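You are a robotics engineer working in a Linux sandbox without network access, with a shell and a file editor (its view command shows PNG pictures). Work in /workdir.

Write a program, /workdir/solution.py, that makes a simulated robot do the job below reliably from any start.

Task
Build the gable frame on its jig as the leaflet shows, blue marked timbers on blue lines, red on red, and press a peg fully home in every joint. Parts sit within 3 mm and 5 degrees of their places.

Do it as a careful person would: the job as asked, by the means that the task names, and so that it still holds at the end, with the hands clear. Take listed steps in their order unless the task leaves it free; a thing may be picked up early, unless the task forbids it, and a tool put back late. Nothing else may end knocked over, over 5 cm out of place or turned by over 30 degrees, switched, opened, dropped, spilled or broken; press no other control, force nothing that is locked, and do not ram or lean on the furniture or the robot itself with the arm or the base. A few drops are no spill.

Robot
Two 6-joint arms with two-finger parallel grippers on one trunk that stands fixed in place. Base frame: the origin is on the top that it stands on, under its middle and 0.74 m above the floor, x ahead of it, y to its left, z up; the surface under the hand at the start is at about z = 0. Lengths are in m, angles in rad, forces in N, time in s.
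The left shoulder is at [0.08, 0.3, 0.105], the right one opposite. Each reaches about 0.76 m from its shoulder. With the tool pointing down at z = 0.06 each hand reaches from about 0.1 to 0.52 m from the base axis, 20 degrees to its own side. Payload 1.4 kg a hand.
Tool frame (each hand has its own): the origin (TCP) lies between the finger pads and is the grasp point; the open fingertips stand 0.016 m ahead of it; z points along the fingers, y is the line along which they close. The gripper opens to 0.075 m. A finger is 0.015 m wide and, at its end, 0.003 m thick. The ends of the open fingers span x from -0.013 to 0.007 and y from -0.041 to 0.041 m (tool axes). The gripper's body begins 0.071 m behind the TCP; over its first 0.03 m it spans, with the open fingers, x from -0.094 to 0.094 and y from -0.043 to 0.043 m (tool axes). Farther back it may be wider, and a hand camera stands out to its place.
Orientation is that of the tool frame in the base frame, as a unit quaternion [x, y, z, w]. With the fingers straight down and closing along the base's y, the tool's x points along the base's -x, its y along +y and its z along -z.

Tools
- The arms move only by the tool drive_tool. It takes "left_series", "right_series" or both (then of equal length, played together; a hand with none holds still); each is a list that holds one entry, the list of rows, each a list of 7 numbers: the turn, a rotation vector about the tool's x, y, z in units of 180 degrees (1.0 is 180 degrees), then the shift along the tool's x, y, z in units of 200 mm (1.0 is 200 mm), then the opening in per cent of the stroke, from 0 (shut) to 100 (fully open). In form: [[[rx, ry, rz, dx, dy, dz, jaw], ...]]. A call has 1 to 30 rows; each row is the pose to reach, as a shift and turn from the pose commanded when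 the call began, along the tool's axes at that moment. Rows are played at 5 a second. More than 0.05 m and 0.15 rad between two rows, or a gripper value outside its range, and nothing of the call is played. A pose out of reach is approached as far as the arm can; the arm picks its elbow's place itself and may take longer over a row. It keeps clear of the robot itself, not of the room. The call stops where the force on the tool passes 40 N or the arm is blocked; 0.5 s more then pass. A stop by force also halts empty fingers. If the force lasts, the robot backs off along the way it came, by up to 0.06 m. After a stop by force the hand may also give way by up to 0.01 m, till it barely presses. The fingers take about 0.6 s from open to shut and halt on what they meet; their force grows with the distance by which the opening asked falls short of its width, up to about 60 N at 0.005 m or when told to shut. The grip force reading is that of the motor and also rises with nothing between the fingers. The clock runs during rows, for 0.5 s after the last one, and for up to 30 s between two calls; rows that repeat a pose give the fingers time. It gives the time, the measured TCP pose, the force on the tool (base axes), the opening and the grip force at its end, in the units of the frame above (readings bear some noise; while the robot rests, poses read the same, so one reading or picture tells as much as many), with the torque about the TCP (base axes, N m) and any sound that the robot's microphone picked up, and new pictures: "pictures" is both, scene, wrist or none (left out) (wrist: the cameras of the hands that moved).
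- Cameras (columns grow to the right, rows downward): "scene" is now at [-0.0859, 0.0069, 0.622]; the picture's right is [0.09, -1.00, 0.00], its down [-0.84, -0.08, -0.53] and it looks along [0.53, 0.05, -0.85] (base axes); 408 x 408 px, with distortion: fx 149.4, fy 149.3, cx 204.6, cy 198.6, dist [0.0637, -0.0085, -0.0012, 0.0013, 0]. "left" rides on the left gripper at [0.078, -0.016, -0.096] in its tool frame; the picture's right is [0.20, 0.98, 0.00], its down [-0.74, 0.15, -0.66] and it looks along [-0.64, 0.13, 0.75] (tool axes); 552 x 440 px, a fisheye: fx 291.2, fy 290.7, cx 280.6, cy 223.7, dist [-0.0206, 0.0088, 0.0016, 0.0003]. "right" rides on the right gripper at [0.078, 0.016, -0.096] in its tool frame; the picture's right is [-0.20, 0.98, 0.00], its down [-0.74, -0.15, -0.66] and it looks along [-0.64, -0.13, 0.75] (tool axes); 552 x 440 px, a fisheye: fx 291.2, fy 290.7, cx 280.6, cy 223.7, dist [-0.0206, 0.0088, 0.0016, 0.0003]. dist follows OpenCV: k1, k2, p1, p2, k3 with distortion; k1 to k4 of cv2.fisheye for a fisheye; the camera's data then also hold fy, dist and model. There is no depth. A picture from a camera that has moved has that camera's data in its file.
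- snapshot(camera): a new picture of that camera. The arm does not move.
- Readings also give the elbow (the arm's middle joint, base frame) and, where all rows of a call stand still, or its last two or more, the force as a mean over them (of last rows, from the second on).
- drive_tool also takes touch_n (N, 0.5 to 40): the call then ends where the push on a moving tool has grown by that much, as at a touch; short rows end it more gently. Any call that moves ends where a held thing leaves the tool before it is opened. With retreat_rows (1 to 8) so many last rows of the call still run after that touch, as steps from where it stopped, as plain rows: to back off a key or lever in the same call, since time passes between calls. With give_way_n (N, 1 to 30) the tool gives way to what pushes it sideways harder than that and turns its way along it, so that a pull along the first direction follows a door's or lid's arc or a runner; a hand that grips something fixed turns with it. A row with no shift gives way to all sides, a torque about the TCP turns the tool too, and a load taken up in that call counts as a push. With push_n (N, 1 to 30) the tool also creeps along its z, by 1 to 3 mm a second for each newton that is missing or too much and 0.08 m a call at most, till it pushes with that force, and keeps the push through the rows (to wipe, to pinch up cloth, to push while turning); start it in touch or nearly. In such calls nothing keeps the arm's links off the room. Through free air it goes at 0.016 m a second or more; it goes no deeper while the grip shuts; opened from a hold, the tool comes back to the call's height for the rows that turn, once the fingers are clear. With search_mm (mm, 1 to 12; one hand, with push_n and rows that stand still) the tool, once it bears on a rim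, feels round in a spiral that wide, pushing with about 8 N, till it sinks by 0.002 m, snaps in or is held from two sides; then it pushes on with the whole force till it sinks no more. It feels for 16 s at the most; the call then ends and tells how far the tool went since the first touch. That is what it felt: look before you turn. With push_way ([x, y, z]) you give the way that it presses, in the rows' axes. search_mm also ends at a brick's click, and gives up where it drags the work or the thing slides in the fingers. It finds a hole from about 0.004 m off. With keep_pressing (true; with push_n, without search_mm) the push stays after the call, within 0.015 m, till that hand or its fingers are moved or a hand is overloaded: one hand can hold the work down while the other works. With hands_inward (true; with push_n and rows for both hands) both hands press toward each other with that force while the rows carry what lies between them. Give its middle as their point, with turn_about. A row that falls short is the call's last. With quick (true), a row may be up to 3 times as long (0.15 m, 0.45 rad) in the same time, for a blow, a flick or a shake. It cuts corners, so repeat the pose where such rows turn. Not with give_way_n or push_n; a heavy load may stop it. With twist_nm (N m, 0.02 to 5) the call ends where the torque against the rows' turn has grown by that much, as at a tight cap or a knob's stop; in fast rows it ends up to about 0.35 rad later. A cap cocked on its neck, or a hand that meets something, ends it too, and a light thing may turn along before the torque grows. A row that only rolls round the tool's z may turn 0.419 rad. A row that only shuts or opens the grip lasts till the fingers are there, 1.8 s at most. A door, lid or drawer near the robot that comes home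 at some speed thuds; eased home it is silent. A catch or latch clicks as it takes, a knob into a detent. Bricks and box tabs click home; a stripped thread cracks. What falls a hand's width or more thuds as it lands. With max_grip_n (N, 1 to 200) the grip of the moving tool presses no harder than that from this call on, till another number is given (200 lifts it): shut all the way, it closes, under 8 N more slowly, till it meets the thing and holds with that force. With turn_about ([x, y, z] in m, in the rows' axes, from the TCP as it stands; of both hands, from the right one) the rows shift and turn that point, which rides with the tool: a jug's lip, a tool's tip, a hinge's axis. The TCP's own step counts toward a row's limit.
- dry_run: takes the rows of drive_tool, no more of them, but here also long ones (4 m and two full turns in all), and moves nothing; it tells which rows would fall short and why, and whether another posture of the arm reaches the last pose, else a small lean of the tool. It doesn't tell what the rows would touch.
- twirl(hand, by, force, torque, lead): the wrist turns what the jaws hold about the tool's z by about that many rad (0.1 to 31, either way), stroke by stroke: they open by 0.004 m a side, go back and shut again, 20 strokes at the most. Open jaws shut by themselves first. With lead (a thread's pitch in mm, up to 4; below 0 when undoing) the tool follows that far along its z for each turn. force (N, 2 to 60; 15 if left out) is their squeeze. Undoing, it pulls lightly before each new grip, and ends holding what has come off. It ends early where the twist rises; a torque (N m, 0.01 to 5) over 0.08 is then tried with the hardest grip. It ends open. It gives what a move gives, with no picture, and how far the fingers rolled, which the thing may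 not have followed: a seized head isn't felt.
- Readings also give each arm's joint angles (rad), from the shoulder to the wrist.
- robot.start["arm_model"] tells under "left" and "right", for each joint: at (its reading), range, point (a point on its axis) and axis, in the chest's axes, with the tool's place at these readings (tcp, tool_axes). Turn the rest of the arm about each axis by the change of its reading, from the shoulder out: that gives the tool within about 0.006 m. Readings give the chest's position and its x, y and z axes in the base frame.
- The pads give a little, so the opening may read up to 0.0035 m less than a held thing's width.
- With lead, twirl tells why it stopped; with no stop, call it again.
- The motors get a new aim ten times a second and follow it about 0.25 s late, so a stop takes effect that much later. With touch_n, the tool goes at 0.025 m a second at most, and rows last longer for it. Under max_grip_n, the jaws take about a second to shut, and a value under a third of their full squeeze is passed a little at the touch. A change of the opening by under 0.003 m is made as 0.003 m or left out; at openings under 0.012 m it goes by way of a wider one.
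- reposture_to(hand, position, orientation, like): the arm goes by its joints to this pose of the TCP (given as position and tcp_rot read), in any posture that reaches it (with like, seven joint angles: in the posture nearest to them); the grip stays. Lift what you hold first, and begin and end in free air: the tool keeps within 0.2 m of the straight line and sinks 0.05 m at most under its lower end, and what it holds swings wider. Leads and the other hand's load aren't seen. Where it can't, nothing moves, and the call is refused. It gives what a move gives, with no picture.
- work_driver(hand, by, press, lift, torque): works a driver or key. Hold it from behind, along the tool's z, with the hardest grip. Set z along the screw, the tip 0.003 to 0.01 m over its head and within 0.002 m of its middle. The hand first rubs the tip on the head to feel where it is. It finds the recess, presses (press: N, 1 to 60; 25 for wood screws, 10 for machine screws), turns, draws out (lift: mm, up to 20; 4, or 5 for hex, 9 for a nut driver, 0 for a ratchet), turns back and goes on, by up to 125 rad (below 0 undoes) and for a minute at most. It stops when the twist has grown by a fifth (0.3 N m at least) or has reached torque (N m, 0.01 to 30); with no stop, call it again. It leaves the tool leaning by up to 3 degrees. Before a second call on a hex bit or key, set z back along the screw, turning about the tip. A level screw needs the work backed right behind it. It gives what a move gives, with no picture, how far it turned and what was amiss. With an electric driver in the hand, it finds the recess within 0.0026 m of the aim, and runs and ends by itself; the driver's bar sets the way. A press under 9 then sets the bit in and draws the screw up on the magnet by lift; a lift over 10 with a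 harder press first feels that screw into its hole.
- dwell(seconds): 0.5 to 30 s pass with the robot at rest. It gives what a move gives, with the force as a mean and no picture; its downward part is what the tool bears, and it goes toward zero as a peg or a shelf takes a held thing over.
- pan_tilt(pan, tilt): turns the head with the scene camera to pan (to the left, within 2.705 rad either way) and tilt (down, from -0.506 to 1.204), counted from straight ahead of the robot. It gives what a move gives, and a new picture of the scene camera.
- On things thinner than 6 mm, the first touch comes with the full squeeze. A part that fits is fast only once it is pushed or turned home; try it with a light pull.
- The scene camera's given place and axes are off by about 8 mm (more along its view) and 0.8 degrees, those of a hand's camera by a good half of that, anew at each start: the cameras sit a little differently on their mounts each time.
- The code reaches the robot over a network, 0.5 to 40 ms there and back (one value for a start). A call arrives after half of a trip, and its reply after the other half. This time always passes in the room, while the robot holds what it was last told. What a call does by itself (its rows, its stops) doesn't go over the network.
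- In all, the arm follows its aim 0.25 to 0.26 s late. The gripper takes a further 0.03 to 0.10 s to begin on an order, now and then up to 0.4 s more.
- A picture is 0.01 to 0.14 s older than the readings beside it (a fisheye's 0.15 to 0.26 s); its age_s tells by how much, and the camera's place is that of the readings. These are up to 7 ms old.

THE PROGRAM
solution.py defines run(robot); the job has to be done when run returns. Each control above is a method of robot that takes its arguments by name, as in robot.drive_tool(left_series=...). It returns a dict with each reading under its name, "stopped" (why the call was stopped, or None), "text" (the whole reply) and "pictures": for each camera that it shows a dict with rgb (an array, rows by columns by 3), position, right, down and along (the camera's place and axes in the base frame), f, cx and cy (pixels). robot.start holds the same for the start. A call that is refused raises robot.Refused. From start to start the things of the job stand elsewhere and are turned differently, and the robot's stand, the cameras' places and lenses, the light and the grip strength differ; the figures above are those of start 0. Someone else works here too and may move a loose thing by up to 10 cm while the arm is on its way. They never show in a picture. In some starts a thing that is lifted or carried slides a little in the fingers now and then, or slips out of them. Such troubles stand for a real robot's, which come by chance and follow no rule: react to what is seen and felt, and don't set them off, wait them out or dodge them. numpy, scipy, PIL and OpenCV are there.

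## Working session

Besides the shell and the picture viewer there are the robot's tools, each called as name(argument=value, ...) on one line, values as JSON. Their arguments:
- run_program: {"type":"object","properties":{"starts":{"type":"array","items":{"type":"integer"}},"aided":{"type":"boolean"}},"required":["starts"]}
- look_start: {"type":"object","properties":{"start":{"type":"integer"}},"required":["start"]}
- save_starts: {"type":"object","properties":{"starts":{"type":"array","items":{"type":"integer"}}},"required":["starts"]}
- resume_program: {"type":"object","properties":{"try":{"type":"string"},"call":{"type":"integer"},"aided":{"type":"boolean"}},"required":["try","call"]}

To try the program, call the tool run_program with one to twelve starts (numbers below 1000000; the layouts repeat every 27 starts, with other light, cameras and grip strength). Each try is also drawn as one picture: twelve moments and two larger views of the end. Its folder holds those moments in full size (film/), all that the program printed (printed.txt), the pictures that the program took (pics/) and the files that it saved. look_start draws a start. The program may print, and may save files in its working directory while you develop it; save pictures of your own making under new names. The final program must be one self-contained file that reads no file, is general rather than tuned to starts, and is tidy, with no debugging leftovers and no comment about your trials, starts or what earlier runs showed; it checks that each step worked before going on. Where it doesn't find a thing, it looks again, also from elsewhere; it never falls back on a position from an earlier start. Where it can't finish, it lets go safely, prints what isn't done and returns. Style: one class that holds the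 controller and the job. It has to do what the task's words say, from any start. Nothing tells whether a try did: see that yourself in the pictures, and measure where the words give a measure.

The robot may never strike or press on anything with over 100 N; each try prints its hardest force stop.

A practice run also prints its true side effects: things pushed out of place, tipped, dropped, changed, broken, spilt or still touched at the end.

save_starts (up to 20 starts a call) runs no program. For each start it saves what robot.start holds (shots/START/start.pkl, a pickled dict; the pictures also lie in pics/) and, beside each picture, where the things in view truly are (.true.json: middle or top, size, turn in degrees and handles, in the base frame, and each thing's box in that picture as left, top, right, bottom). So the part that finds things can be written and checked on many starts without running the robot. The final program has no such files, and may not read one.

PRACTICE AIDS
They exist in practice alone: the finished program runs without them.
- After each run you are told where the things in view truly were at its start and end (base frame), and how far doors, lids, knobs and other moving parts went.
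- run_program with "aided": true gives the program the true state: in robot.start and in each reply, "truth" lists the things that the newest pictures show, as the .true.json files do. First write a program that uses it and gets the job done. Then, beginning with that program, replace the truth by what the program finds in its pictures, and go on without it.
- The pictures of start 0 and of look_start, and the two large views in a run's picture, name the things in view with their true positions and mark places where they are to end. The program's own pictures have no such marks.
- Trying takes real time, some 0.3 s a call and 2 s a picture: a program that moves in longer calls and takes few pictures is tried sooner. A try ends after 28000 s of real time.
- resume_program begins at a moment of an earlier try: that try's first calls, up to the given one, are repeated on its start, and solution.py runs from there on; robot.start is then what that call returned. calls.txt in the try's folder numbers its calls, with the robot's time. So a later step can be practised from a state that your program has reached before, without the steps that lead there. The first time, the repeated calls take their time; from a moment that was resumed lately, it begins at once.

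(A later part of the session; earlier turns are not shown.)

```bash
cd /workdir && cat src/d_control.py src/e_motion.py
```

```text
# -------------------------------------------------------------------------------- controller

DRAG = np.array([4, 12, 11, 7, 7, 6]) * MM  # how far each joint trails its aim (rad)
BACKLASH = 2 * MM  # how far a link trails its motor (rad)
JOINT_NOISE = 1.5 * MM  # what the calibration leaves unexplained in a joint (rad)
# Prior spread of an arm's calibration: joint offsets, sag per N m, camera mount, and the arm's stand.
ARM_PRIOR = np.r_[0.02, 0.02, 0.02, 0.05, 0.03, 0.05, np.full(6, 0.003),
                  np.repeat([0.006, 0.003], 3), 0.008, 0.012, 0.005, 0.005, 0.003, 0.002]
JIG_PRIOR = np.array([0.025, 0.02, 0.05])
# Where the tool stands for the calibration: x, y toward the arm's own side and z over the jig, roll and lean.
CALIBRATION_POSES = [(0.0, 0.04, 0.15, 0.0, 0.0), (0.02, 0.12, 0.08, 0.8, 0.25), (-0.04, 0.08, 0.1, 1.7, 0.0),
                     (-0.06, -0.08, 0.08, 0.7, -0.3), (0.02, -0.1, 0.1, -0.3, 0.0), (0.11, 0.03, 0.07, -0.9, 0.2),
                     (0.02, 0.08, 0.12, -1.7, -0.2), (-0.06, 0.13, 0.07, -0.8, 0.0)]
APPROACH = 0.05  # how high over a thing the straight way down to it begins
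TIMBER_OPENING, SEAT_OPENING = 0.034, 0.027  # of the fingers, to pick a timber and to leave it in its seat
PEG_ROOM = 0.012  # how much wider than a peg the fingers open to pick it
HEAD_TILTS = (0.26, 0.4, 0.55, 0.7)  # of the tool against a peg that it holds by the head
HANDOVER = np.array([0.55, 0.22, 2.02, 0.98, 0.81, 1.51])  # the right arm's joints as it holds out a peg
TRAVEL_FLOOR = 0.055  # nothing on the table or the jig reaches this high


class Trouble(Exception):
    """A step did not go as planned."""


class GableBuilder:
    """Holds the controller of both arms and does the job with it."""

    def __init__(self, robot):
        self.robot = robot
        self.reply = robot.start
        self.rng = np.random.default_rng(0)
        self.timbers = {name: timber_model(name) for name in TIMBERS}
        self.block, self.pegs, self.failed_grips = block_model(), [], []
        self.lines = jig_lines(list(self.timbers.values()))
        self.arms = [self.new_arm(hand, 3 + len(ARM_PRIOR) * i) for i, hand in enumerate(SIDE)]
        self.left, self.right = self.arms
        self.guess = np.r_[spot_jig(robot.start["pictures"]["scene"]), 0 * ARM_PRIOR, 0 * ARM_PRIOR]
        self.prior = np.diag(np.r_[JIG_PRIOR, ARM_PRIOR, ARM_PRIOR]**2)
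        self.calibration, self.calibration_cov = self.guess.copy(), self.prior
        self.sightings = []

    def new_arm(self, hand, first):
        tool = self.read_pose(hand)
        q, picture = inverse(hand, tool), self.reply["pictures"][hand]
        return SimpleNamespace(hand=hand, q=q, want=q, aim=q, way=np.zeros(6), synced=False, opening=STROKE,
                               width=STROKE, held=None, grip=None, unknowns=slice(first, first + len(ARM_PRIOR)),
                               lens=picture, mount=inv(tool) @ camera_pose(picture), board_tints=[])

    def read_pose(self, hand):
        pose = shift(*self.reply[hand + "_position"])
        pose[:3, :3] = Rotation.from_quat(self.reply[hand + "_tcp_rot"]).as_matrix()
        return pose

    # ---- the calibrated model

    @property
    def jig(self):
        return shift(*self.calibration[:2], BOARD_TOP) @ spin(Z, self.calibration[2])

    def bias(self, arm, q):
        """True joint angles less the read ones."""
        offsets, sag, _, _ = np.split(self.calibration[arm.unknowns], 4)
        return offsets + sag * gravity_torque(arm.hand, q)

    def stand(self, arm):
        """How the whole arm stands off its nominal pose."""
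        return motion(self.calibration[arm.unknowns][18:], arm_base(arm.hand))

    def joints(self, arm, tool):
        """The joint readings at which the tool truly has this pose."""
        q = inverse(arm.hand, inv(self.stand(arm)) @ tool)
        return q - self.bias(arm, q - self.calibration[arm.unknowns][:6])

    def link_angles(self, arm):
        return arm.q + BACKLASH * np.clip((arm.q - arm.aim) / DRAG, -1, 1)

    def tool(self, arm, q=None):
        """The tool's true pose, now or at these joint readings."""
        q = self.link_angles(arm) if q is None else q
        return self.stand(arm) @ forward(arm.hand, q + self.bias(arm, q))

    def mount(self, arm):
        """The camera's true pose in the tool frame."""
        return motion(self.calibration[arm.unknowns][12:18], place(arm.mount)) @ arm.mount

    def camera_model(self, arm, q):
        """The camera's pose, its slope against the calibration, and its noise, relative to the jig."""
        tool = self.tool(arm, q)
        camera = tool @ self.mount(arm)
        joints = jacobian(arm.hand, q + self.bias(arm, q), place(camera))
        slope = np.zeros((6, len(self.calibration)))
        stand = np.eye(6)
        stand[3:, :3] = np.cross(np.eye(3), place(camera) - arm_base(arm.hand)).T
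        slope[:, arm.unknowns] = np.c_[joints, joints * gravity_torque(arm.hand, q),
                                       np.kron(np.eye(2), tool[:3, :3]), stand]
        slope[3:5, :2] = -np.eye(2)
        slope[:, 2] = -np.r_[0, 0, 1, np.cross([0, 0, 1], place(camera) - place(self.jig))]
        return camera, slope, JOINT_NOISE**2 * joints @ joints.T + spread([5e-4] * 3, [2e-4] * 3)

    def refit(self):
        """Fits the jig's pose and both arms' errors to all sightings of the jig."""
        for _ in range(4):
            information = inv(self.prior)
            pull = information @ (self.guess - self.calibration)
            for arm, q, seen, cov in self.sightings:
                camera, slope, noise = self.camera_model(arm, q)
                miss, weight = twist_between(camera, self.jig @ seen), inv(cov + noise)
                information += slope.T @ weight @ slope
                pull += slope.T @ weight @ miss
            self.calibration_cov = inv(information)
            self.calibration = self.calibration + self.calibration_cov @ pull

    # ---- seeing

    def make_view(self, arm, picture):
        """A picture with the camera's pose, the doubt in that pose, and the pixels that the gripper leaves free."""
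        pose, slope, noise = self.camera_model(arm, self.link_angles(arm))
        view = SimpleNamespace(picture=picture, pose=pose, arm=arm, keys=None,
                               cov=slope @ self.calibration_cov @ slope.T + noise)
        view.free = self.free_pixels(view, self.view_tool(view), arm.width)
        view.oak = oak_map(picture["rgb"], np.percentile(arm.board_tints, 60, 0)) if arm.board_tints else None
        return view

    @staticmethod
    def free_pixels(view, tool, opening):
        rows, columns = np.indices(view.picture["rgb"].shape[:2])
        inside = np.hypot(columns - view.picture["cx"], rows - view.picture["cy"]) < 295
        return hide(view, np.pad(inside[6:-6, 6:-6], 6).astype(np.uint8),
                    [apply(tool, solid) for solid in gripper_solids(opening)])

    def view_tool(self, view):
        return view.pose @ inv(self.mount(view.arm))

    def sight_jig(self, view):
        """Adds a view of the bare jig to the calibration; tells whether the jig was seen."""
        lines = moved(self.jig, self.lines)
        if len(self.sightings) < 3 or np.trace(view.cov[:3, :3]) > 0.008**2:
            view.pose = inv(search_lines(view, lines, view.cov, self.rng)) @ view.pose
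        fit = fit_edges(view, lines, view.free, place(view.pose), spread([0.02] * 3, [0.005] * 3), (6, 4, 2.5, 2.5))
        view.pose = inv(fit.motion) @ view.pose
        if fit.count < 80 or fit.share < 0.6:
            return False
        self.sightings.append((view.arm, self.link_angles(view.arm), inv(self.jig) @ view.pose, fit.cov))
        self.refit()
        bare = apply(self.jig, np.c_[self.rng.uniform(BOARD[0], BOARD[2], (300, 2)), np.zeros(300)])
        bare = bare[visible(view, bare) & (steepness(place(view.pose), bare) > 0.7)]
        view.arm.board_tints += list(tints(sample(blur(np.float32(view.picture["rgb"]), 1), project(view, bare))))
        return True

    # ---- what is in the way

    def hull(self, arm, opening=None):
        """Points on the gripper, its camera and what it holds, in the tool frame."""
        parts = [solid[::3] for solid in gripper_solids(arm.opening if opening is None else opening)]
        parts += [] if arm.held is None else [solid[::2] for solid in solids(arm.held, arm.grip)]
        return np.vstack(parts + [place(arm.mount) + 0.015 * np.r_[np.eye(3), -np.eye(3)]])

    def room(self, points):
        """Least distance of each set of points from the leaflet and the robot's body."""
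        x, y, z = np.moveaxis(apply(inv(self.jig), points), -1, 0)
        leaflet = np.maximum.reduce([0.9 * (0.197 + 0.42 * z - x), np.abs(y) - 0.225, z - 0.28])
        return np.minimum(leaflet.min(-1), body_gap(points))

    def relief(self, things):
        """Heights in whole millimetres of the jig, its pins and these things."""
        ring = rim(0, 8)[:, :3] * PIN_RADIUS / HOLE_RADIUS
        prisms = [apply(self.jig, np.c_[BOARD, np.zeros(4)])]
        prisms += [apply(self.jig, ring + (*pin, PIN_HEIGHT)) for pin in PINS]
        prisms += [prism for thing in things if thing.pose is not None for prism in solids(thing, thing.pose)]
        relief = np.zeros((1600, 1000), np.uint8)
        for prism in sorted(prisms, key=lambda points: points[:, 2].max()):
            cv2.fillConvexPoly(relief, cv2.convexHull(cell(prism)), round(prism[:, 2].max() / MM))
        return relief

    def things(self, but=None):
        return [thing for thing in (*self.timbers.values(), self.block, *self.pegs) if thing is not but]

    def reachable(self, arm, tools, hull, margin=0.05):
        """Whether the arm reaches these tool poses with room round the hull."""
        return (slack(self.joints(arm, tools)) > margin) & (self.room(apply(tools, hull)) > 5 * MM)

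    # ---- moving

    def take(self, reply):
        self.reply = reply
        for arm in self.arms:
            arm.q, arm.width = inverse(arm.hand, self.read_pose(arm.hand)), reply[arm.hand + "_grip_width"]

    def resync(self, arm):
        """Commands the pose that the arm has, so that its commanded pose is known again."""
        q = np.clip(arm.q, LOWER + 0.01, UPPER - 0.01)
        pose = forward(arm.hand, q)
        with contextlib.suppress(self.robot.Refused):  # after a stop, the commanded pose is near enough to it
            self.take(self.robot.reposture_to(hand=arm.hand, position=place(pose).tolist(),
                                              orientation=Rotation.from_matrix(pose[:3, :3]).as_quat().tolist()))
        arm.want, arm.aim, arm.way, arm.synced = q, q, np.zeros(6), True

    def drive(self, arm, aims, hold=0, look=False, **options):
        """Plays joint aims as rows of the tool; with look it gives the view at the end."""
        rows = [arm.aim]
        for aim in np.clip(aims, LOWER + 0.003, UPPER - 0.003):
            step = twist_between(*forward(arm.hand, np.array([rows[-1], aim])))
            count = int(max(norm(step[:3]) / 0.14, norm(step[3:]) / 0.045)) + 1
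            rows += list(np.linspace(rows[-1], aim, count + 1)[1:])
        rows = np.array(rows[1:] + rows[-1:] * (hold + look))
        for first in range(0, len(rows), 30):
            part = rows[first:first + 30]
            steps = inv(forward(arm.hand, arm.aim)) @ forward(arm.hand, part)
            series = np.c_[Rotation.from_matrix(steps[:, :3, :3]).as_rotvec() / np.pi, place(steps) / 0.2,
                           np.full(len(part), 100 * arm.opening / STROKE)]
            pictures = "wrist" if look and first + 30 >= len(rows) else "none"
            self.take(self.robot.drive_tool(**{arm.hand + "_series": [series.tolist()]}, pictures=pictures, **options))
            arm.aim = part[-1]
            arm.synced = not self.reply["stopped"] and "out of reach" not in self.reply["text"]
            missing = norm(place(forward(arm.hand, arm.q)) - place(forward(arm.hand, arm.want)))
            if self.reply["stopped"] or not arm.synced and missing > 0.012:
                raise Trouble(f"the {arm.hand} arm stopped short ({self.reply['stopped'] or 'out of reach'})")
        return self.make_view(arm, self.reply["pictures"][arm.hand]) if look else None

    def follow(self, arm, path, push=None, **options):
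        """Leads the joints along a path; each aim runs ahead by what friction holds the joint back.

        A push is a point of the tool and the force with which it is to bear down by the end of the path."""
        aims = []
        for row, q in enumerate(path, 1):
            arm.way = np.where(np.abs(q - arm.want) > 2e-4, np.sign(q - arm.want), arm.way)
            arm.want = q
            aims.append(q + DRAG * arm.way)
            if push:
                aims[-1] += strain(arm.hand, q, push[0], [0, 0, -push[1] * min(1.5 * row / len(path), 1)])
        return self.drive(arm, aims, **options)

    def wiggle(self, arm, point, rocking, sideways, down, **options):
        """Bears down on a point of the tool while a sideways force circles, and rocks with the leading side low.

        Rocking maps a level axis to the turn about it."""
        self.ready(arm)
        rows, tool = np.arange(1, 30), self.tool(arm, arm.q)
        ways = spin(Z, rows * np.pi / 3)[:, :3, 0] * np.sin(rows * np.pi / 29)[:, None]**0.6
        turns = motion(np.c_[np.cross([0, 0, 1], ways) @ rocking, 0 * ways], apply(tool, point[None])[0])
        aims = self.joints(arm, turns @ tool) + strain(arm.hand, arm.q, point, sideways * ways - (0, 0, down))
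        arm.want, arm.way = arm.q, np.zeros(6)
        return self.drive(arm, np.where(np.isnan(aims), arm.q, aims), **options)

    def bear(self, arm, point, force):
        """Bears straight down with a point of the tool."""
        self.ready(arm)
        arm.want, arm.way = arm.q, np.zeros(6)
        self.drive(arm, np.linspace(arm.aim, arm.q + strain(arm.hand, arm.q, point, [0, 0, -force]), 5)[1:], hold=2)

    def ready(self, arm):
        if not arm.synced:
            self.resync(arm)

    def move(self, arm, tool, pace=0.02, **options):
        """Takes the tool to a pose in a straight line, by at most pace a row."""
        self.ready(arm)
        start = self.tool(arm, arm.want)
        twist = twist_between(start, tool)
        shares = eased(max(norm(twist[3:]), norm(twist[:3]) / 3) / pace)
        path = self.joints(arm, motion(shares[:, None] * twist, place(start)) @ start)
        if slack(path).min() < -0.03:
            raise Trouble(f"the {arm.hand} arm does not reach there")
        return self.follow(arm, path, **options)

    def steer(self, arm, view, tool, **options):
        """Takes the tool to a pose from where the view shows it; a joint that goes on its way keeps its lag."""
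        self.ready(arm)
        q = self.link_angles(arm)
        goal = self.joints(arm, tool @ inv(self.view_tool(view)) @ self.tool(arm))
        arm.want = np.where((goal - q) * arm.way < -MM, q, arm.want)
        if slack(goal) < -0.03:
            raise Trouble(f"the {arm.hand} arm does not reach there")
        return self.move(arm, self.tool(arm, goal + arm.want - q), **options)

    def ease(self, arm, **options):
        """Lets the arm rest where it is, without pushing on anything."""
        self.ready(arm)
        start, arm.want, arm.way = arm.aim, arm.q, np.zeros(6)
        return self.drive(arm, np.linspace(start, arm.q, 4)[1:], **options)

    def rise(self, arm, height, **options):
        """Lifts the tool as straight up as the joints' limits allow."""
        self.ready(arm)
        path = [arm.want]
        for step in np.diff(eased(height / 0.015), prepend=0) * height:
            q = path[-1]
            slope = jacobian(arm.hand, q, place(forward(arm.hand, q))) * np.repeat([0.1, 1], 3)[:, None]
            stiffness = 1e-5 + 1e-6 / np.maximum(np.minimum(q - LOWER, UPPER - q) - 0.01, 1e-3)**3
            path.append(q + np.linalg.solve(slope.T @ slope + np.diag(stiffness), slope[5] * step))
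        return self.follow(arm, path[1:], **options)

    def travel(self, arm, tool, look=False):
        """Takes the tool to a pose by the joints, in an arc over everything on the table.

        The view is taken in a call of its own, since the arm may be late at the end of a long way."""
        self.ready(arm)
        hull, goal = self.hull(arm), self.joints(arm, tool)
        if slack(goal) < 0:
            raise Trouble(f"the {arm.hand} arm does not reach there")
        lacking = TRAVEL_FLOOR - apply(self.tool(arm, arm.want), hull)[:, 2].min()
        if lacking > 0.01:
            self.rise(arm, lacking)
        shares, routes = np.linspace(0, 1, 61)[:, None], []
        for back, fold, late in sorted(itertools.product((0, 0.06, 0.15, 0.3, 0.5), (0, 0.15, 0.4), (0, -1, 1)),
                                       key=lambda way: way[0] + way[1] + 0.2 * abs(way[2])):
            line = arm.want + (shares + late * (shares**2 - shares) * [-1, 0, 0, 0, 1, 1]) * (goal - arm.want)
            path = line + np.sin(np.pi * shares)**0.7 * [0, -back - fold, 1.4 * fold, 0.6 * back, 0, 0]
            path = np.clip(path, np.minimum(LOWER + 0.03, line), np.maximum(UPPER - 0.03, line))
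            tools = self.tool(arm, path)
            points = apply(tools, hull)
            gaps = np.c_[points[..., 2].min(1) - TRAVEL_FLOOR, self.room(points) - 0.02]
            routes.append(((np.minimum(gaps[[0, -1]].min(0), 0) - gaps).max(), path, tools))
            if routes[-1][0] < MM:
                break
        shortfall, path, tools = min(routes, key=lambda route: route[0])
        if shortfall > 0.018:
            raise Trouble(f"the {arm.hand} arm finds no free way")
        steps = twist_between(tools[:-1], tools[1:])
        sizes = [norm(steps[:, :3]) / 0.125, norm(steps[:, 3:]) / 0.04, np.abs(np.diff(path, axis=0)).max(1) / 0.15]
        rows = np.r_[0, np.cumsum(np.max(sizes, 0) + 1e-6)]
        marks = eased(rows[-1]) * rows[-1]
        self.follow(arm, np.transpose([np.interp(marks, rows, angles) for angles in path.T]))
        return self.look(arm) if look else None

    def look(self, arm):
        self.ready(arm)
        return self.drive(arm, [arm.aim], look=True)

    def set_opening(self, arm, opening, **options):
        self.ready(arm)
        arm.opening = float(np.clip(opening, 0, STROKE))
        return self.drive(arm, [arm.aim], hold=3, **options)

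    def park(self, arm):
        """Takes an arm out of the other one's way."""
        spot = arm_base(arm.hand) + (0.27, 0.09 * SIDE[arm.hand], 0.02)
        if norm(place(self.tool(arm)) - spot) > 0.03:
            self.travel(arm, upright(arm.hand, spot, 0.15))

    def other(self, arm):
        return self.right if arm is self.left else self.left

    # ---- calibration

    def calibrate(self, arm):
        """Looks at the jig's lines from varied postures until the arm's errors are known."""
        self.park(self.other(arm))
        side, seen = SIDE[arm.hand], 0
        for x, y, z, roll, lean in CALIBRATION_POSES + CALIBRATION_POSES[::-1]:
            spot = apply(self.jig, np.array([[x, side * y - 0.04 * (side < 0), z]]))[0]
            tools = upright(arm.hand, spot, np.arange(0, 1, 0.1), side * roll, side * lean)
            tools = tools[self.reachable(arm, tools, self.hull(arm), 0.1)]
            if len(tools):
                seen += self.sight_jig(self.travel(arm, tools[0], look=True))
            if seen == len(CALIBRATION_POSES):
                return
        if seen < 4:
            raise Trouble(f"the {arm.hand} camera does not find the jig")
```

```bash
cd /workdir && cat src/f_survey.py src/g_grasp.py
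```

```text
    # ---- finding things

    def table_spots(self, arm):
        """A grid over the arm's side of the table."""
        spots = grid(np.arange(0.0, 0.72, 0.02), np.arange(-0.52, 0.68, 0.02), [0.01]).T
        across = (spots[:, 1] - self.jig[1, 3] - 0.15 * (arm is self.left)) * SIDE[arm.hand]
        return spots[(across > 0) & (self.room(spots[:, None]) > 0.005) & (norm(spots - arm_base(arm.hand)) < 0.68)]

    def survey(self, arm, spots, most=12):
        """Yields views of these spots on the table, from as few places as will do, and new ones each time."""
        self.park(self.other(arm))
        arm.opening = STROKE
        azimuth, radius, roll = grid(np.arange(-2.0, 2.01, 0.25), np.arange(0.18, 0.6, 0.06), (0, -0.8, 0.8, -1.6, 1.6))
        places = arm_base(arm.hand) + np.c_[radius * np.cos(azimuth), radius * np.sin(azimuth), 0 * radius + 0.025]
        places[:, :2] += self.rng.uniform(-0.03, 0.03, 2)
        tools = upright(arm.hand, places[:, None], np.arange(0, 0.8, 0.15), roll[:, None])
        able = self.reachable(arm, tools, self.hull(arm), 0.08)
        able &= ((places[:, 1] * SIDE[arm.hand] > -0.1) & (np.abs(places[:, 1]) < 0.62) & (places[:, 0] > 0.03))[:, None]
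        tools = tools[np.arange(len(tools)), able.argmax(1)][able.any(1)]
        blind = SimpleNamespace(picture=arm.lens, pose=self.mount(arm))
        blind.free = cv2.erode(self.free_pixels(blind, np.eye(4), STROKE), np.ones((15, 15), np.uint8))
        eyes = place(tools @ blind.pose)[:, None]
        covers = visible(blind, apply(inv(tools), spots)) & (steepness(eyes, spots) > 0.72)
        for _ in range(most):
            gain = covers.sum(1)
            if gain.max() <= 0.004 * len(spots):
                return
            best = (gain / (1 + 0.08 * norm(self.joints(arm, tools) - arm.want))).argmax()
            yield self.travel(arm, tools[best], look=True)
            covers = covers & ~covers[best]

    def ground(self, points):
        """Height of the jig or the table under these points."""
        return BOARD_TOP * (outside(BOARD, (points[..., :2] - self.jig[:2, 3]) @ self.jig[:2, :2]) < 0)

    def detect(self, thing, views):
        """Updates the pose of a timber or the block from these views; tells whether they show it."""
        for view in views:
            view.keys = view.keys or find_keys(view)
        poses = [] if thing.pose is None else [thing.pose[None]]
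        for ground in (0, BOARD_TOP):
            guesses = guess_poses(views, thing, ground)
            poses.append(guesses[self.ground(place(guesses)) == ground])
        poses, fits = np.concatenate(poses), []
        taken = self.relief([other for other in (*self.timbers.values(), self.block) if other is not thing])
        poses = poses[(height(taken, apply(poses, thing.holes * (1, 1, 0))) > poses[:, 2, 3:] - 2 * MM).mean(1) < 0.5]
        scores = np.array([outline_score(view, thing, poses) for view in views])
        for i in np.argsort(-np.sort(scores, 0)[-2:].sum(0))[:10]:
            for j in np.argsort(-scores[:, i])[:2]:
                if scores[j, i] > 0:
                    fit = fit_thing(views[j], thing, poses[i], spread([0.004, 0.004, 0.03], [4 * MM, 4 * MM, MM]), radii=(5, 3, 2.5))
                    if fit.share > 0.78 and fit.count > 0.25 * len(thing.edges) and well_marked(views[j], thing, fit.pose):
                        fits.append(fit)
        if fits:
            thing.pose = max(fits, key=lambda fit: fit.evidence).pose
        return bool(fits)

    @staticmethod
    def best_views(views, spot, most):
        """The views that show a spot most steeply."""
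        patch = spot + 3 * rim(0, 4)[:, :3]
        merits = [visible(view, patch).mean() * steepness(place(view.pose), spot) for view in views]
        return [views[i] for i in np.argsort(merits)[::-1][:most] if merits[i] > 0.5]

    def detect_pegs(self, views, near=None):
        """The loose pegs that these views show, the clearest first; all of them, or those near a spot."""
        found, relief = [], self.relief([*self.timbers.values(), self.block])
        for hole in () if self.block.pose is None else apply(self.block.pose, self.block.holes):
            poses = shift(*(hole + np.outer(np.arange(0, 10, 2), [0, 0, MM])).T) @ DOWN
            scores = [peg_score(view, poses, HEAD_OUTLINE) for view in self.best_views(views, hole, 3)]
            if scores and np.mean(scores, 0).max() > 0.5:
                found.append((1.0, poses[np.mean(scores, 0).argmax()]))
        spots = np.vstack([peg_spots(view) for view in views])
        spots = spots[(self.room(spots[:, None]) > -0.012) & (spots[:, 0] > -0.04) & (np.abs(spots[:, 1] - 0.07) < 0.62)]
        spots = spots if near is None else spots[norm(spots - near) < 0.08]
        for spot in spots[~np.triu(norm(spots[:, None] - spots) < 8 * MM, 1).any(0)]:
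            chosen = self.best_views(views, spot, 4)
            if chosen:
                found.append(search_peg(chosen, spot, relief, self.rng))
        pegs = []
        for score, pose in sorted(found, key=lambda item: -item[0]):
            if score > 0.55 and not any(overlap(pose, peg.pose) for peg in pegs + self.seated_pegs()):
                pegs.append(new_peg(pose, score))
        return pegs

    def seated_pegs(self):
        return [peg for peg in self.pegs if peg.seated]

    def take_stock(self):
        """Looks over both sides of the table for the timbers, the block and the pegs."""
        sides = [list(self.survey(arm, self.table_spots(arm))) for arm in (self.right, self.left)]
        for thing in sorted((*self.timbers.values(), self.block), key=lambda thing: -np.ptp(thing.outline[:, 0])):
            if not thing.seated:
                self.detect(thing, sides[0] + sides[1])
        self.pegs = self.seated_pegs()
        self.add_pegs(self.detect_pegs(sides[0]) + self.detect_pegs(sides[1]))

    def add_pegs(self, pegs):
        """Notes the clearest of these pegs that are new, as long as any are missing."""
        for new in sorted(pegs, key=lambda peg: -peg.score):
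            if len(self.pegs) < len(JOINTS) and not any(overlap(new.pose, peg.pose) for peg in self.pegs):
                self.pegs.append(new)

    def find(self, timber):
        """Looks for a timber round the place where it was last seen, and then everywhere."""
        last = place(self.jig) if timber.last_seen is None else timber.last_seen
        arms = sorted(self.arms, key=lambda arm: norm(arm_base(arm.hand) - last))
        nearby = last * (1, 1, 0) + grid(np.arange(-0.16, 0.17, 0.02), np.arange(-0.16, 0.17, 0.02), [0.01]).T
        for arm, spots, most in [(arms[0], nearby, 5)] + [(arm, self.table_spots(arm), 12) for arm in arms]:
            views = []
            for view in self.survey(arm, spots, most):
                views.append(view)
                if self.detect(timber, views):
                    return
        raise Trouble(f"the {timber.name} is not to be seen")

    def lose(self, thing, near):
        """Notes that a thing is no longer where it was thought to be."""
        thing.pose, thing.last_seen = None, near
        self.pegs = [peg for peg in self.pegs if peg is not thing]

    @staticmethod
    def shows(view, thing, pose):
        """Whether a good part of a flat thing at this pose would be in plain view."""
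        points = apply(pose, thing.edges[:, :3])
        return (visible(view, points) & (steepness(place(view.pose), points) > 0.6)).mean() > 0.4

    def review(self, view):
        """Brings the loose things near the fingers up to date, since someone may have moved them."""
        spot = place(self.view_tool(view)) * (1, 1, 0)
        loose = [thing for thing in (*self.timbers.values(), self.block) if not thing.seated]
        for thing in loose:
            if thing.pose is not None and self.shows(view, thing, thing.pose):
                fit = fit_thing(view, thing, thing.pose, spread([0.004, 0.004, 0.03], [3 * MM, 3 * MM, MM]))
                if fit.share < 0.5:
                    self.lose(thing, place(thing.pose))
        for thing in loose:
            if thing.pose is None and thing.last_seen is not None and norm(thing.last_seen - spot) < 0.25:
                self.detect(thing, [view])

    # ---- seeing the frame

    def frame_edges(self, view):
        """The edges that each seated timber shows beside the others."""
        seated = [timber for timber in self.timbers.values() if timber.seated]
        parts = {}
        for timber in seated:
            edges = exposed(view, timber, timber.pose)
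            tops = apply(timber.pose, timber.holes[timber.holes[:, 2] == 0])
            beside = [outside(other.outline, apply(inv(other.pose), edges[:, :3])) > 2 * MM
                      for other in seated if other is not timber]
            parts[timber.name] = edges[np.all(beside, 0) | (norm(edges[:, None, :3] - tops) < 5 * MM).any(1)]
        return parts

    def localise(self, view):
        """Corrects a view's pose by the jig's lines and the seated timbers, then their poses by the view."""
        covers = [solid for peg in self.pegs for solid in solids(peg, peg.pose)[:2 - peg.seated]]
        if view.arm.held is not None:
            covers += solids(view.arm.held, self.view_tool(view) @ view.arm.grip)
        free, lines, parts = hide(view, view.free, covers, 5), moved(self.jig, self.lines), self.frame_edges(view)
        bare = hide(view, free, [solids(t, t.pose)[0] for t in self.timbers.values() if t.pose is not None], 2)
        edges = np.vstack([lines[sample(bare, project(view, lines[:, :3])) > 0], *parts.values()])
        fit = fit_edges(view, edges, free, place(view.pose), 2 * view.cov + spread([0.002] * 3, [0.5 * MM] * 3))
        if fit.count < 25 or fit.share < 0.5:
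            raise Trouble("the jig is not where it was")
        view.pose = inv(fit.motion) @ view.pose
        for name, edges in parts.items():
            timber = self.timbers[name]
            edges = edges[steepness(place(view.pose), edges[:, :3]) > 0.6]
            fit = fit_edges(view, edges, free, place(timber.pose), spread([1e-4, 1e-4, 0.006], [0.7 * MM, 0.7 * MM, 1e-5]), (6, 3, 2.5))
            if fit.count > 15:
                timber.pose = fit.motion @ timber.pose
        return view

    # ---- choosing grips

    def widened(self, but):
        """The relief of all other things, widened by one millimetre after another."""
        reliefs = [self.relief(self.things(but))]
        for step in range(7):
            reliefs.append(cv2.dilate(reliefs[-1], cv2.getStructuringElement(1 - step % 2, (3, 3))))
        return reliefs

    def costs(self, arm, tools, openings, reliefs):
        """How awkward each tool pose is, for the joints and for the room round the fingers; endless if it cannot be."""
        free = np.minimum(slack(self.joints(arm, tools)), slack(self.joints(arm, shift(z=APPROACH) @ tools)))
        able, costs = free > 0.03, np.full(free.shape, np.inf)
        points = apply(tools[able], np.vstack([finger_points(openings), place(arm.mount) + (0.02, 0, 0.01)]))
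        column, row = np.moveaxis(cell(points), -1, 0)
        margin = sum((relief[row, column] * MM < points[..., 2] + MM).all(-1) for relief in reliefs) - 1.0
        margin = np.minimum(margin, (self.room(points) + 8 * MM) / MM)
        costs[able] = np.where(margin > 0, 16 / np.maximum(margin, 1)**2 + 0.15 / free[able], np.inf)
        costs[able] += (np.maximum(0.045 - body_gap(points), 0) / 0.01)**2
        for failed in self.failed_grips:
            costs += 6 * (norm(tools[..., :3, 3] - place(failed)) < 0.02) * (norm(tools[..., :3, :3] - failed[:3, :3]).max(-1) < 0.35)
        return costs

    def free_spots(self, thing, reliefs, lying=np.eye(4)):
        """Poses within reach of both arms at which the thing would lie on level ground, clear of all else."""
        x, y, turn = grid(np.arange(-0.24, 0.16, 0.03), np.arange(-0.43, 0.35, 0.035), np.arange(0, 2 * np.pi, np.pi / 8))
        poses, body = self.jig @ shift(x, y) @ spin(Z, turn), np.vstack(solids(thing, lying))
        poses = level(poses, self.ground(place(poses)) - body[:, 2].min())
        points = apply(poses, body)
        clear = height(reliefs[-1], points).max(-1) < points[..., 2].min(-1) + MM
        borne = height(reliefs[0], points).min(-1) > points[..., 2].min(-1) - MM
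        return poses[clear & borne & (self.room(points) > 0.015)] @ lying

    # ---- gripping and letting go

    def reach_for(self, arm, tool, up=(0, 0, 1)):
        """Takes the open hand to a view from over a grip, which counts as failed until something is taken up with it."""
        self.park(self.other(arm))
        self.failed_grips.append(tool)
        arm.opening = 0.06
        return self.travel(arm, shift(*np.multiply(up, APPROACH)) @ tool, look=True)

    def shut(self, arm, width):
        """Closes the fingers; tells whether they hold something of this width."""
        with contextlib.suppress(Trouble):
            self.set_opening(arm, 0)
        return max(width - 5 * MM, 4 * MM) < arm.width < max(width, 2 * HEAD_RADIUS) + 3 * MM

    def grasp(self, arm, thing, grip, width):
        """Closes the fingers on a thing that is to sit in them as the grip says."""
        self.lose(thing, place(self.tool(arm)))
        if not self.shut(arm, width):
            self.let_go(arm, max(width, arm.width) + 12 * MM)
            raise Trouble(f"the fingers missed the {thing.name}")
        arm.held, arm.grip = thing, grip
        self.failed_grips.pop()

    def lift(self, arm, **options):
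        return self.move(arm, shift(z=APPROACH) @ self.tool(arm, arm.want), pace=0.01, **options)

    def let_go(self, arm, opening, **options):
        """Opens the fingers and lifts them straight off."""
        self.ease(arm)
        self.set_opening(arm, opening)
        arm.held = None
        return self.lift(arm, **options)

    @staticmethod
    def check_hold(arm):
        if arm.width < 3 * MM:
            raise Trouble(f"the {arm.held.name} slipped out")

    def measure_grip(self, view, doubt):
        """Measures how the held timber sits in the fingers; doubt is how far it may have slid (m)."""
        arm, tool, fits = view.arm, self.view_tool(view), []
        self.check_hold(arm)
        cov = spread([0.006, 12 * doubt, 0.006], [doubt, 0.7 * MM, doubt], tool)
        starts = shift(*np.insert(grid((0, -7, 7, -14, 14), (0, 5, -5)) * MM, 1, 0, 0)) @ spin(Y, [[0], [-0.12], [0.12]])
        for start in starts.reshape(-1, 4, 4):
            fits.append(fit_thing(view, arm.held, tool @ start @ arm.grip, cov, place(tool)))
            if fits[0].share > 0.76:
                break
        fit = max(fits, key=lambda fit: fit.evidence)
        if fit.share < 0.5:
            raise Trouble(f"the {arm.held.name} is not to be seen in the fingers")
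        arm.grip = inv(tool) @ fit.pose
        return view

    def lay_down(self, arm, pose):
        """Lays the held thing down at a pose."""
        thing = arm.held
        thing.joint = None
        self.park(self.other(arm))
        view = self.travel(arm, shift(z=APPROACH) @ pose @ inv(arm.grip), look=True)
        self.check_hold(arm)
        if thing.name != "peg":
            with contextlib.suppress(Trouble):
                self.measure_grip(view, 2 * MM)
        self.steer(arm, view, shift(z=-MM) @ pose @ inv(arm.grip), pace=0.008)
        self.let_go(arm, arm.width + 12 * MM)
        thing.pose = pose
        if thing.name == "peg":
            self.pegs.append(thing)

    def set_aside(self, arm):
        """Lays the held thing down at the nearest free spot that its grip allows."""
        thing, reliefs = arm.held, self.widened(arm.held)
        leans = spin(Y, np.pi / 2 + np.array([0, 0.5, 1.0])) if thing.name == "peg" else [np.eye(4)]
        for lying in leans:
            poses = self.free_spots(thing, reliefs, lying)
            costs = self.costs(arm, poses @ inv(arm.grip), [arm.width + 12 * MM], reliefs)
            if costs.min(initial=np.inf) < np.inf:
                return self.lay_down(arm, poses[(costs + 10 * norm(place(poses) - place(self.tool(arm)))).argmin()])
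        self.move(arm, shift(z=TRAVEL_FLOOR - apply(self.tool(arm), self.hull(arm))[:, 2].min() - 0.018) @ self.tool(arm))
        self.let_go(arm, arm.width + 12 * MM)

    def recover(self):
        """Brings both hands back to being empty and clear of the table."""
        for arm in self.arms:
            self.set_opening(arm, arm.opening)
            if arm.held is not None and arm.width < 3 * MM:
                self.lose(arm.held, place(self.tool(arm)))
                arm.held = None
            if arm.held is not None and arm.held.name == "peg" and arm.held.joint:
                if (self.tool(arm) @ arm.grip)[2, 3] < self.home(arm.held.joint)[2, 3] + SHANK - 4 * MM:
                    self.leave_peg(arm)  # pulling at it would lift its timber
            lacking = TRAVEL_FLOOR - apply(self.tool(arm), self.hull(arm))[:, 2].min()
            if lacking > 0:
                self.rise(arm, lacking)
        for arm in self.arms:
            if arm.held is not None:
                self.set_aside(arm)

    def persist(self, step, *arguments, tries=8):
        """Does a step of the job, and again after clearing up what went wrong."""
        for attempt in range(tries):
            try:
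                if attempt:
                    self.recover()
                return step(*arguments)
            except (Trouble, self.robot.Refused) as trouble:
                print('TROUBLE', trouble, self.robot.n); dump(self, f'trouble{self.robot.n}.pkl')
                reason = trouble
        raise Trouble(reason)
```

```bash
cd /workdir && cat src/h_timbers.py
```

```text
    # ---- timbers

    @staticmethod
    def timber_grips(timber):
        """Tool poses in a timber's frame, by direction and tilt and then by place along it, and what speaks against each."""
        reach = min(timber.length / 2 - 0.015, 0.066)
        turn, tilt, along = grid((0, np.pi), np.linspace(-0.6, 0.6, 9), np.linspace(-reach, reach, 19))
        deepest = 9 if "brace" in timber.name else 15  # a brace leaves little room for the inner finger
        tools = (shift(along, 0, -np.minimum(15 - 7 * np.abs(np.sin(tilt)), deepest) * MM) @ spin(Z, turn) @ DOWN @ spin(Y, -tilt)
                 @ shift(MM, 0, -FINGERTIP))
        ahead = apply(inv(tools), timber.holes)[..., 0]
        notched = np.maximum(0.028 - np.abs(timber.holes[:, 0] - along[:, None]).min(1), 0)
        costs = (along / 0.045)**2 + (tilt / 0.5)**2 + 2 * (tilt > 0.5) + (notched / 0.01)**2 + 0.5 * (np.abs(ahead - 0.045).min(1) > 0.03)
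        return tools.reshape(18, -1, 4, 4), costs.reshape(18, -1)

    def hole(self, name, mate):
        """The middle of the hole at which a timber meets another."""
        timber = self.timbers[name]
        return apply(timber.pose, timber.holes)[timber.mates.index(mate)]

    def seat_pose(self, timber):
        """Where a timber belongs: in line with the tie beam, and with its holes over those of the seated timbers."""
        tie = self.timbers["tie beam"]
        pose = tie.pose @ inv(tie.seat) @ timber.seat if tie.seated else self.jig @ timber.seat
        mates = [name for name in timber.mates if self.timbers[name].seated]
        if mates:
            own = timber.holes[[timber.mates.index(name) for name in mates]]
            goals = np.array([self.hole(name, timber.name) for name in mates])
            if len(mates) > 1:
                span = (goals[1] - goals[0]) * np.sign(own[1, 0] - own[0, 0])
                pose = spin(Z, np.arctan2(span[1], span[0]))
            pose = shift(*(goals - apply(pose, own)).mean(0)) @ pose
        return level(pose, BOARD_TOP + HEIGHT)

    def plan_timber(self, timber):
        """The arm and the tool pose to pick a timber with, and where to lay it down if that grip does not suit its seat."""
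        reliefs, (tools, costs) = self.widened(timber), self.timber_grips(timber)
        openings, leans = (2 * HALF, TIMBER_OPENING), np.array([0, -0.12, 0.12, -0.25, 0.25])
        leaned = (shift(z=np.abs(leans) * 0.012 - HEIGHT / 2) @ spin(X, leans) @ shift(z=HEIGHT / 2))[:, None, None] @ tools
        picks, seats, plans = {}, {}, []
        for arm in self.arms:
            picks[arm.hand] = (self.costs(arm, timber.pose @ leaned, openings, reliefs) + costs
                               + 50 * leans[:, None, None]**2)
            seats[arm.hand] = self.costs(arm, self.seat_pose(timber) @ tools, [2 * HALF], reliefs)
            total = picks[arm.hand] + seats[arm.hand]
            plans.append((total.min(), arm, leaned.reshape(-1, 4, 4)[total.argmin()], None))
        if min(plan[0] for plan in plans) > 8:
            stops, rows = self.free_spots(timber, reliefs), np.arange(len(tools))
            onward = np.full(len(stops), np.inf)
            for arm in self.arms:
                best = (seats[arm.hand] + costs).argmin(1)
                total = self.costs(arm, stops[:, None] @ tools[rows, best], openings, reliefs)
                onward = np.minimum(onward, (total + (seats[arm.hand] + costs)[rows, best]).min(1))
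            order = np.argsort(onward)[:150]
            for arm in self.arms:
                lean, best = np.divmod(picks[arm.hand].swapaxes(0, 1).reshape(len(rows), -1).argmin(1), tools.shape[1])
                total = self.costs(arm, stops[order, None] @ tools[rows, best], openings, reliefs)
                total += onward[order, None] + picks[arm.hand][lean, rows, best] + 3
                stop, row = np.unravel_index(total.argmin(), total.shape)
                plans.append((total.min(), arm, leaned[lean[row], row, best[row]], stops[order[stop]]))
        cost, *plan = min(plans, key=lambda plan: plan[0])
        if np.isinf(cost):
            raise Trouble(f"no grip suits the {timber.name}")
        return plan

    def pick_timber(self, arm, timber, tool):
        """Takes up a timber with the tool at this pose in the timber's frame."""
        planned, up = timber.pose, unit(np.cross(tool[:3, 1], np.cross([0, 0, 1], tool[:3, 1])))
        view = self.reach_for(arm, planned @ tool, planned[:3, :3] @ up)
        self.review(view)
        arm.opening = TIMBER_OPENING
        for lift in (0.022, 0):
            if timber.pose is not None:
                fit = fit_thing(view, timber, timber.pose, spread([0.004, 0.004, 0.02], [2 * MM, 2 * MM, MM]))
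                timber.pose = fit.pose
                if fit.share < 0.55:
                    self.lose(timber, place(planned))
            if timber.pose is None or norm(apply(timber.pose, timber.holes) - apply(planned, timber.holes)).max() > 6 * MM:
                raise Trouble(f"the {timber.name} has moved")
            view = self.steer(arm, view, timber.pose @ shift(*up * lift) @ tool, pace=0.008, look=lift > 0)
        grip = inv(tool) @ motion([np.arctan(tool[2, 1] / tool[1, 1]), 0, 0, 0, 0, 0], [0, 0, -HEIGHT / 2])
        self.grasp(arm, timber, shift(y=-(grip @ [0, 0, -HEIGHT / 2, 1])[1]) @ grip, 2 * HALF)
        self.lift(arm)

    def seat_error(self, view, doubt=MM):
        """Adds to the view how far the held timber's holes are from their seat, sideways and in height."""
        timber = view.arm.held
        self.localise(self.measure_grip(view, doubt))
        miss = apply(self.view_tool(view) @ view.arm.grip, timber.holes) - apply(self.seat_pose(timber), timber.holes)
        view.off, view.high = norm(miss[:, :2]).max(), miss[:, 2].max()
        print('    ', self.robot.n, ((miss @ self.seat_pose(timber)[:3, :3])[[0, -1]] * 1e3).round(1).tolist())
        return view

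    def hover(self, view, lift, tolerance, tries=1, **options):
        """Steers the held timber to a height over its seat, and again while it is too far off."""
        arm = view.arm
        for _ in range(tries):
            goal = shift(z=lift) @ self.seat_pose(arm.held) @ inv(arm.grip)
            view = self.seat_error(self.steer(arm, view, goal, pace=0.005, look=True, **options))
            if view.off < tolerance:
                break
        return view

    def seat_timber(self, arm):
        """Steers the held timber over its seat, works it into the notches and trues it up."""
        timber = arm.held
        view = self.travel(arm, shift(z=APPROACH) @ self.seat_pose(timber) @ inv(arm.grip), look=True)
        self.seat_error(view, 3 * MM)
        if np.isinf(self.costs(arm, self.seat_pose(timber) @ inv(arm.grip)[None], [2 * HALF], self.widened(timber))[0]):
            raise Trouble(f"the {timber.name} has slid in the fingers")
        joints = timber.holes[[self.timbers[name].seated for name in timber.mates]]
        joints = joints if len(joints) else timber.holes
        axes = self.seat_pose(timber)[:3, :3]
        rocking = axes @ np.diag([0.06, min(0.04, 4 * MM / (np.ptp(timber.holes[:, 0]) + MM)), 0]) @ axes.T
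        for attempt in range(10):
            point = apply(arm.grip, joints).mean(0)
            if view.high > 0.013:
                view = self.hover(view, 0.025, 2 * MM, 3)
            if view.high > 0.006:
                view = self.hover(self.hover(view, 0.014, 1.4 * MM, 3), 0, 0, push=(point, 1))
            if MM < view.high < 0.006:
                view = self.hover(view, 0, 0, push=(point, 3 + attempt))
            if 2 * MM < view.high < 0.013:
                print('    wiggle')
                view = self.seat_error(self.wiggle(arm, point, rocking, 2.5 + 0.5 * min(attempt, 4), 4, look=True))
            if view.high < 2 * MM:
                break
        else:
            raise Trouble(f"the {timber.name} does not go into its seat")
        if view.off > 0.7 * MM:
            self.ease(arm)
            view = self.hover(view, 1.5 * MM, 0.7 * MM, 6)
        if view.high > 3 * MM:
            view = self.hover(view, 0, 0)
        pose = self.view_tool(view) @ arm.grip
        view = self.let_go(arm, SEAT_OPENING, look=True)
        timber.pose, timber.seated = level(pose, BOARD_TOP + HEIGHT), True
        self.localise(view)
        print('  seated', {k: round(float(norm(v[:2])) * 1e3, 1) for k, v in self.offsets().items()})

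    def offsets(self):
        """For each joint of two seated timbers, the step from the lower hole to the upper one."""
        return {i: self.hole(upper, lower) - self.hole(lower, upper) for i, (lower, upper, _) in enumerate(JOINTS)
                if self.timbers[lower].seated and self.timbers[upper].seated}

    def fit_timber(self, timber):
        """Brings one timber from wherever it lies into its seat."""
        while not timber.seated:
            if timber.pose is None:
                self.find(timber)
            arm, tool, stop = self.plan_timber(timber)
            print(timber.name, arm.hand, stop is not None, place(tool) * 1e3, tool[:3, 2], self.robot.n)
            self.pick_timber(arm, timber, tool)
            if stop is None:
                self.seat_timber(arm)
            else:
                self.lay_down(arm, stop)
```

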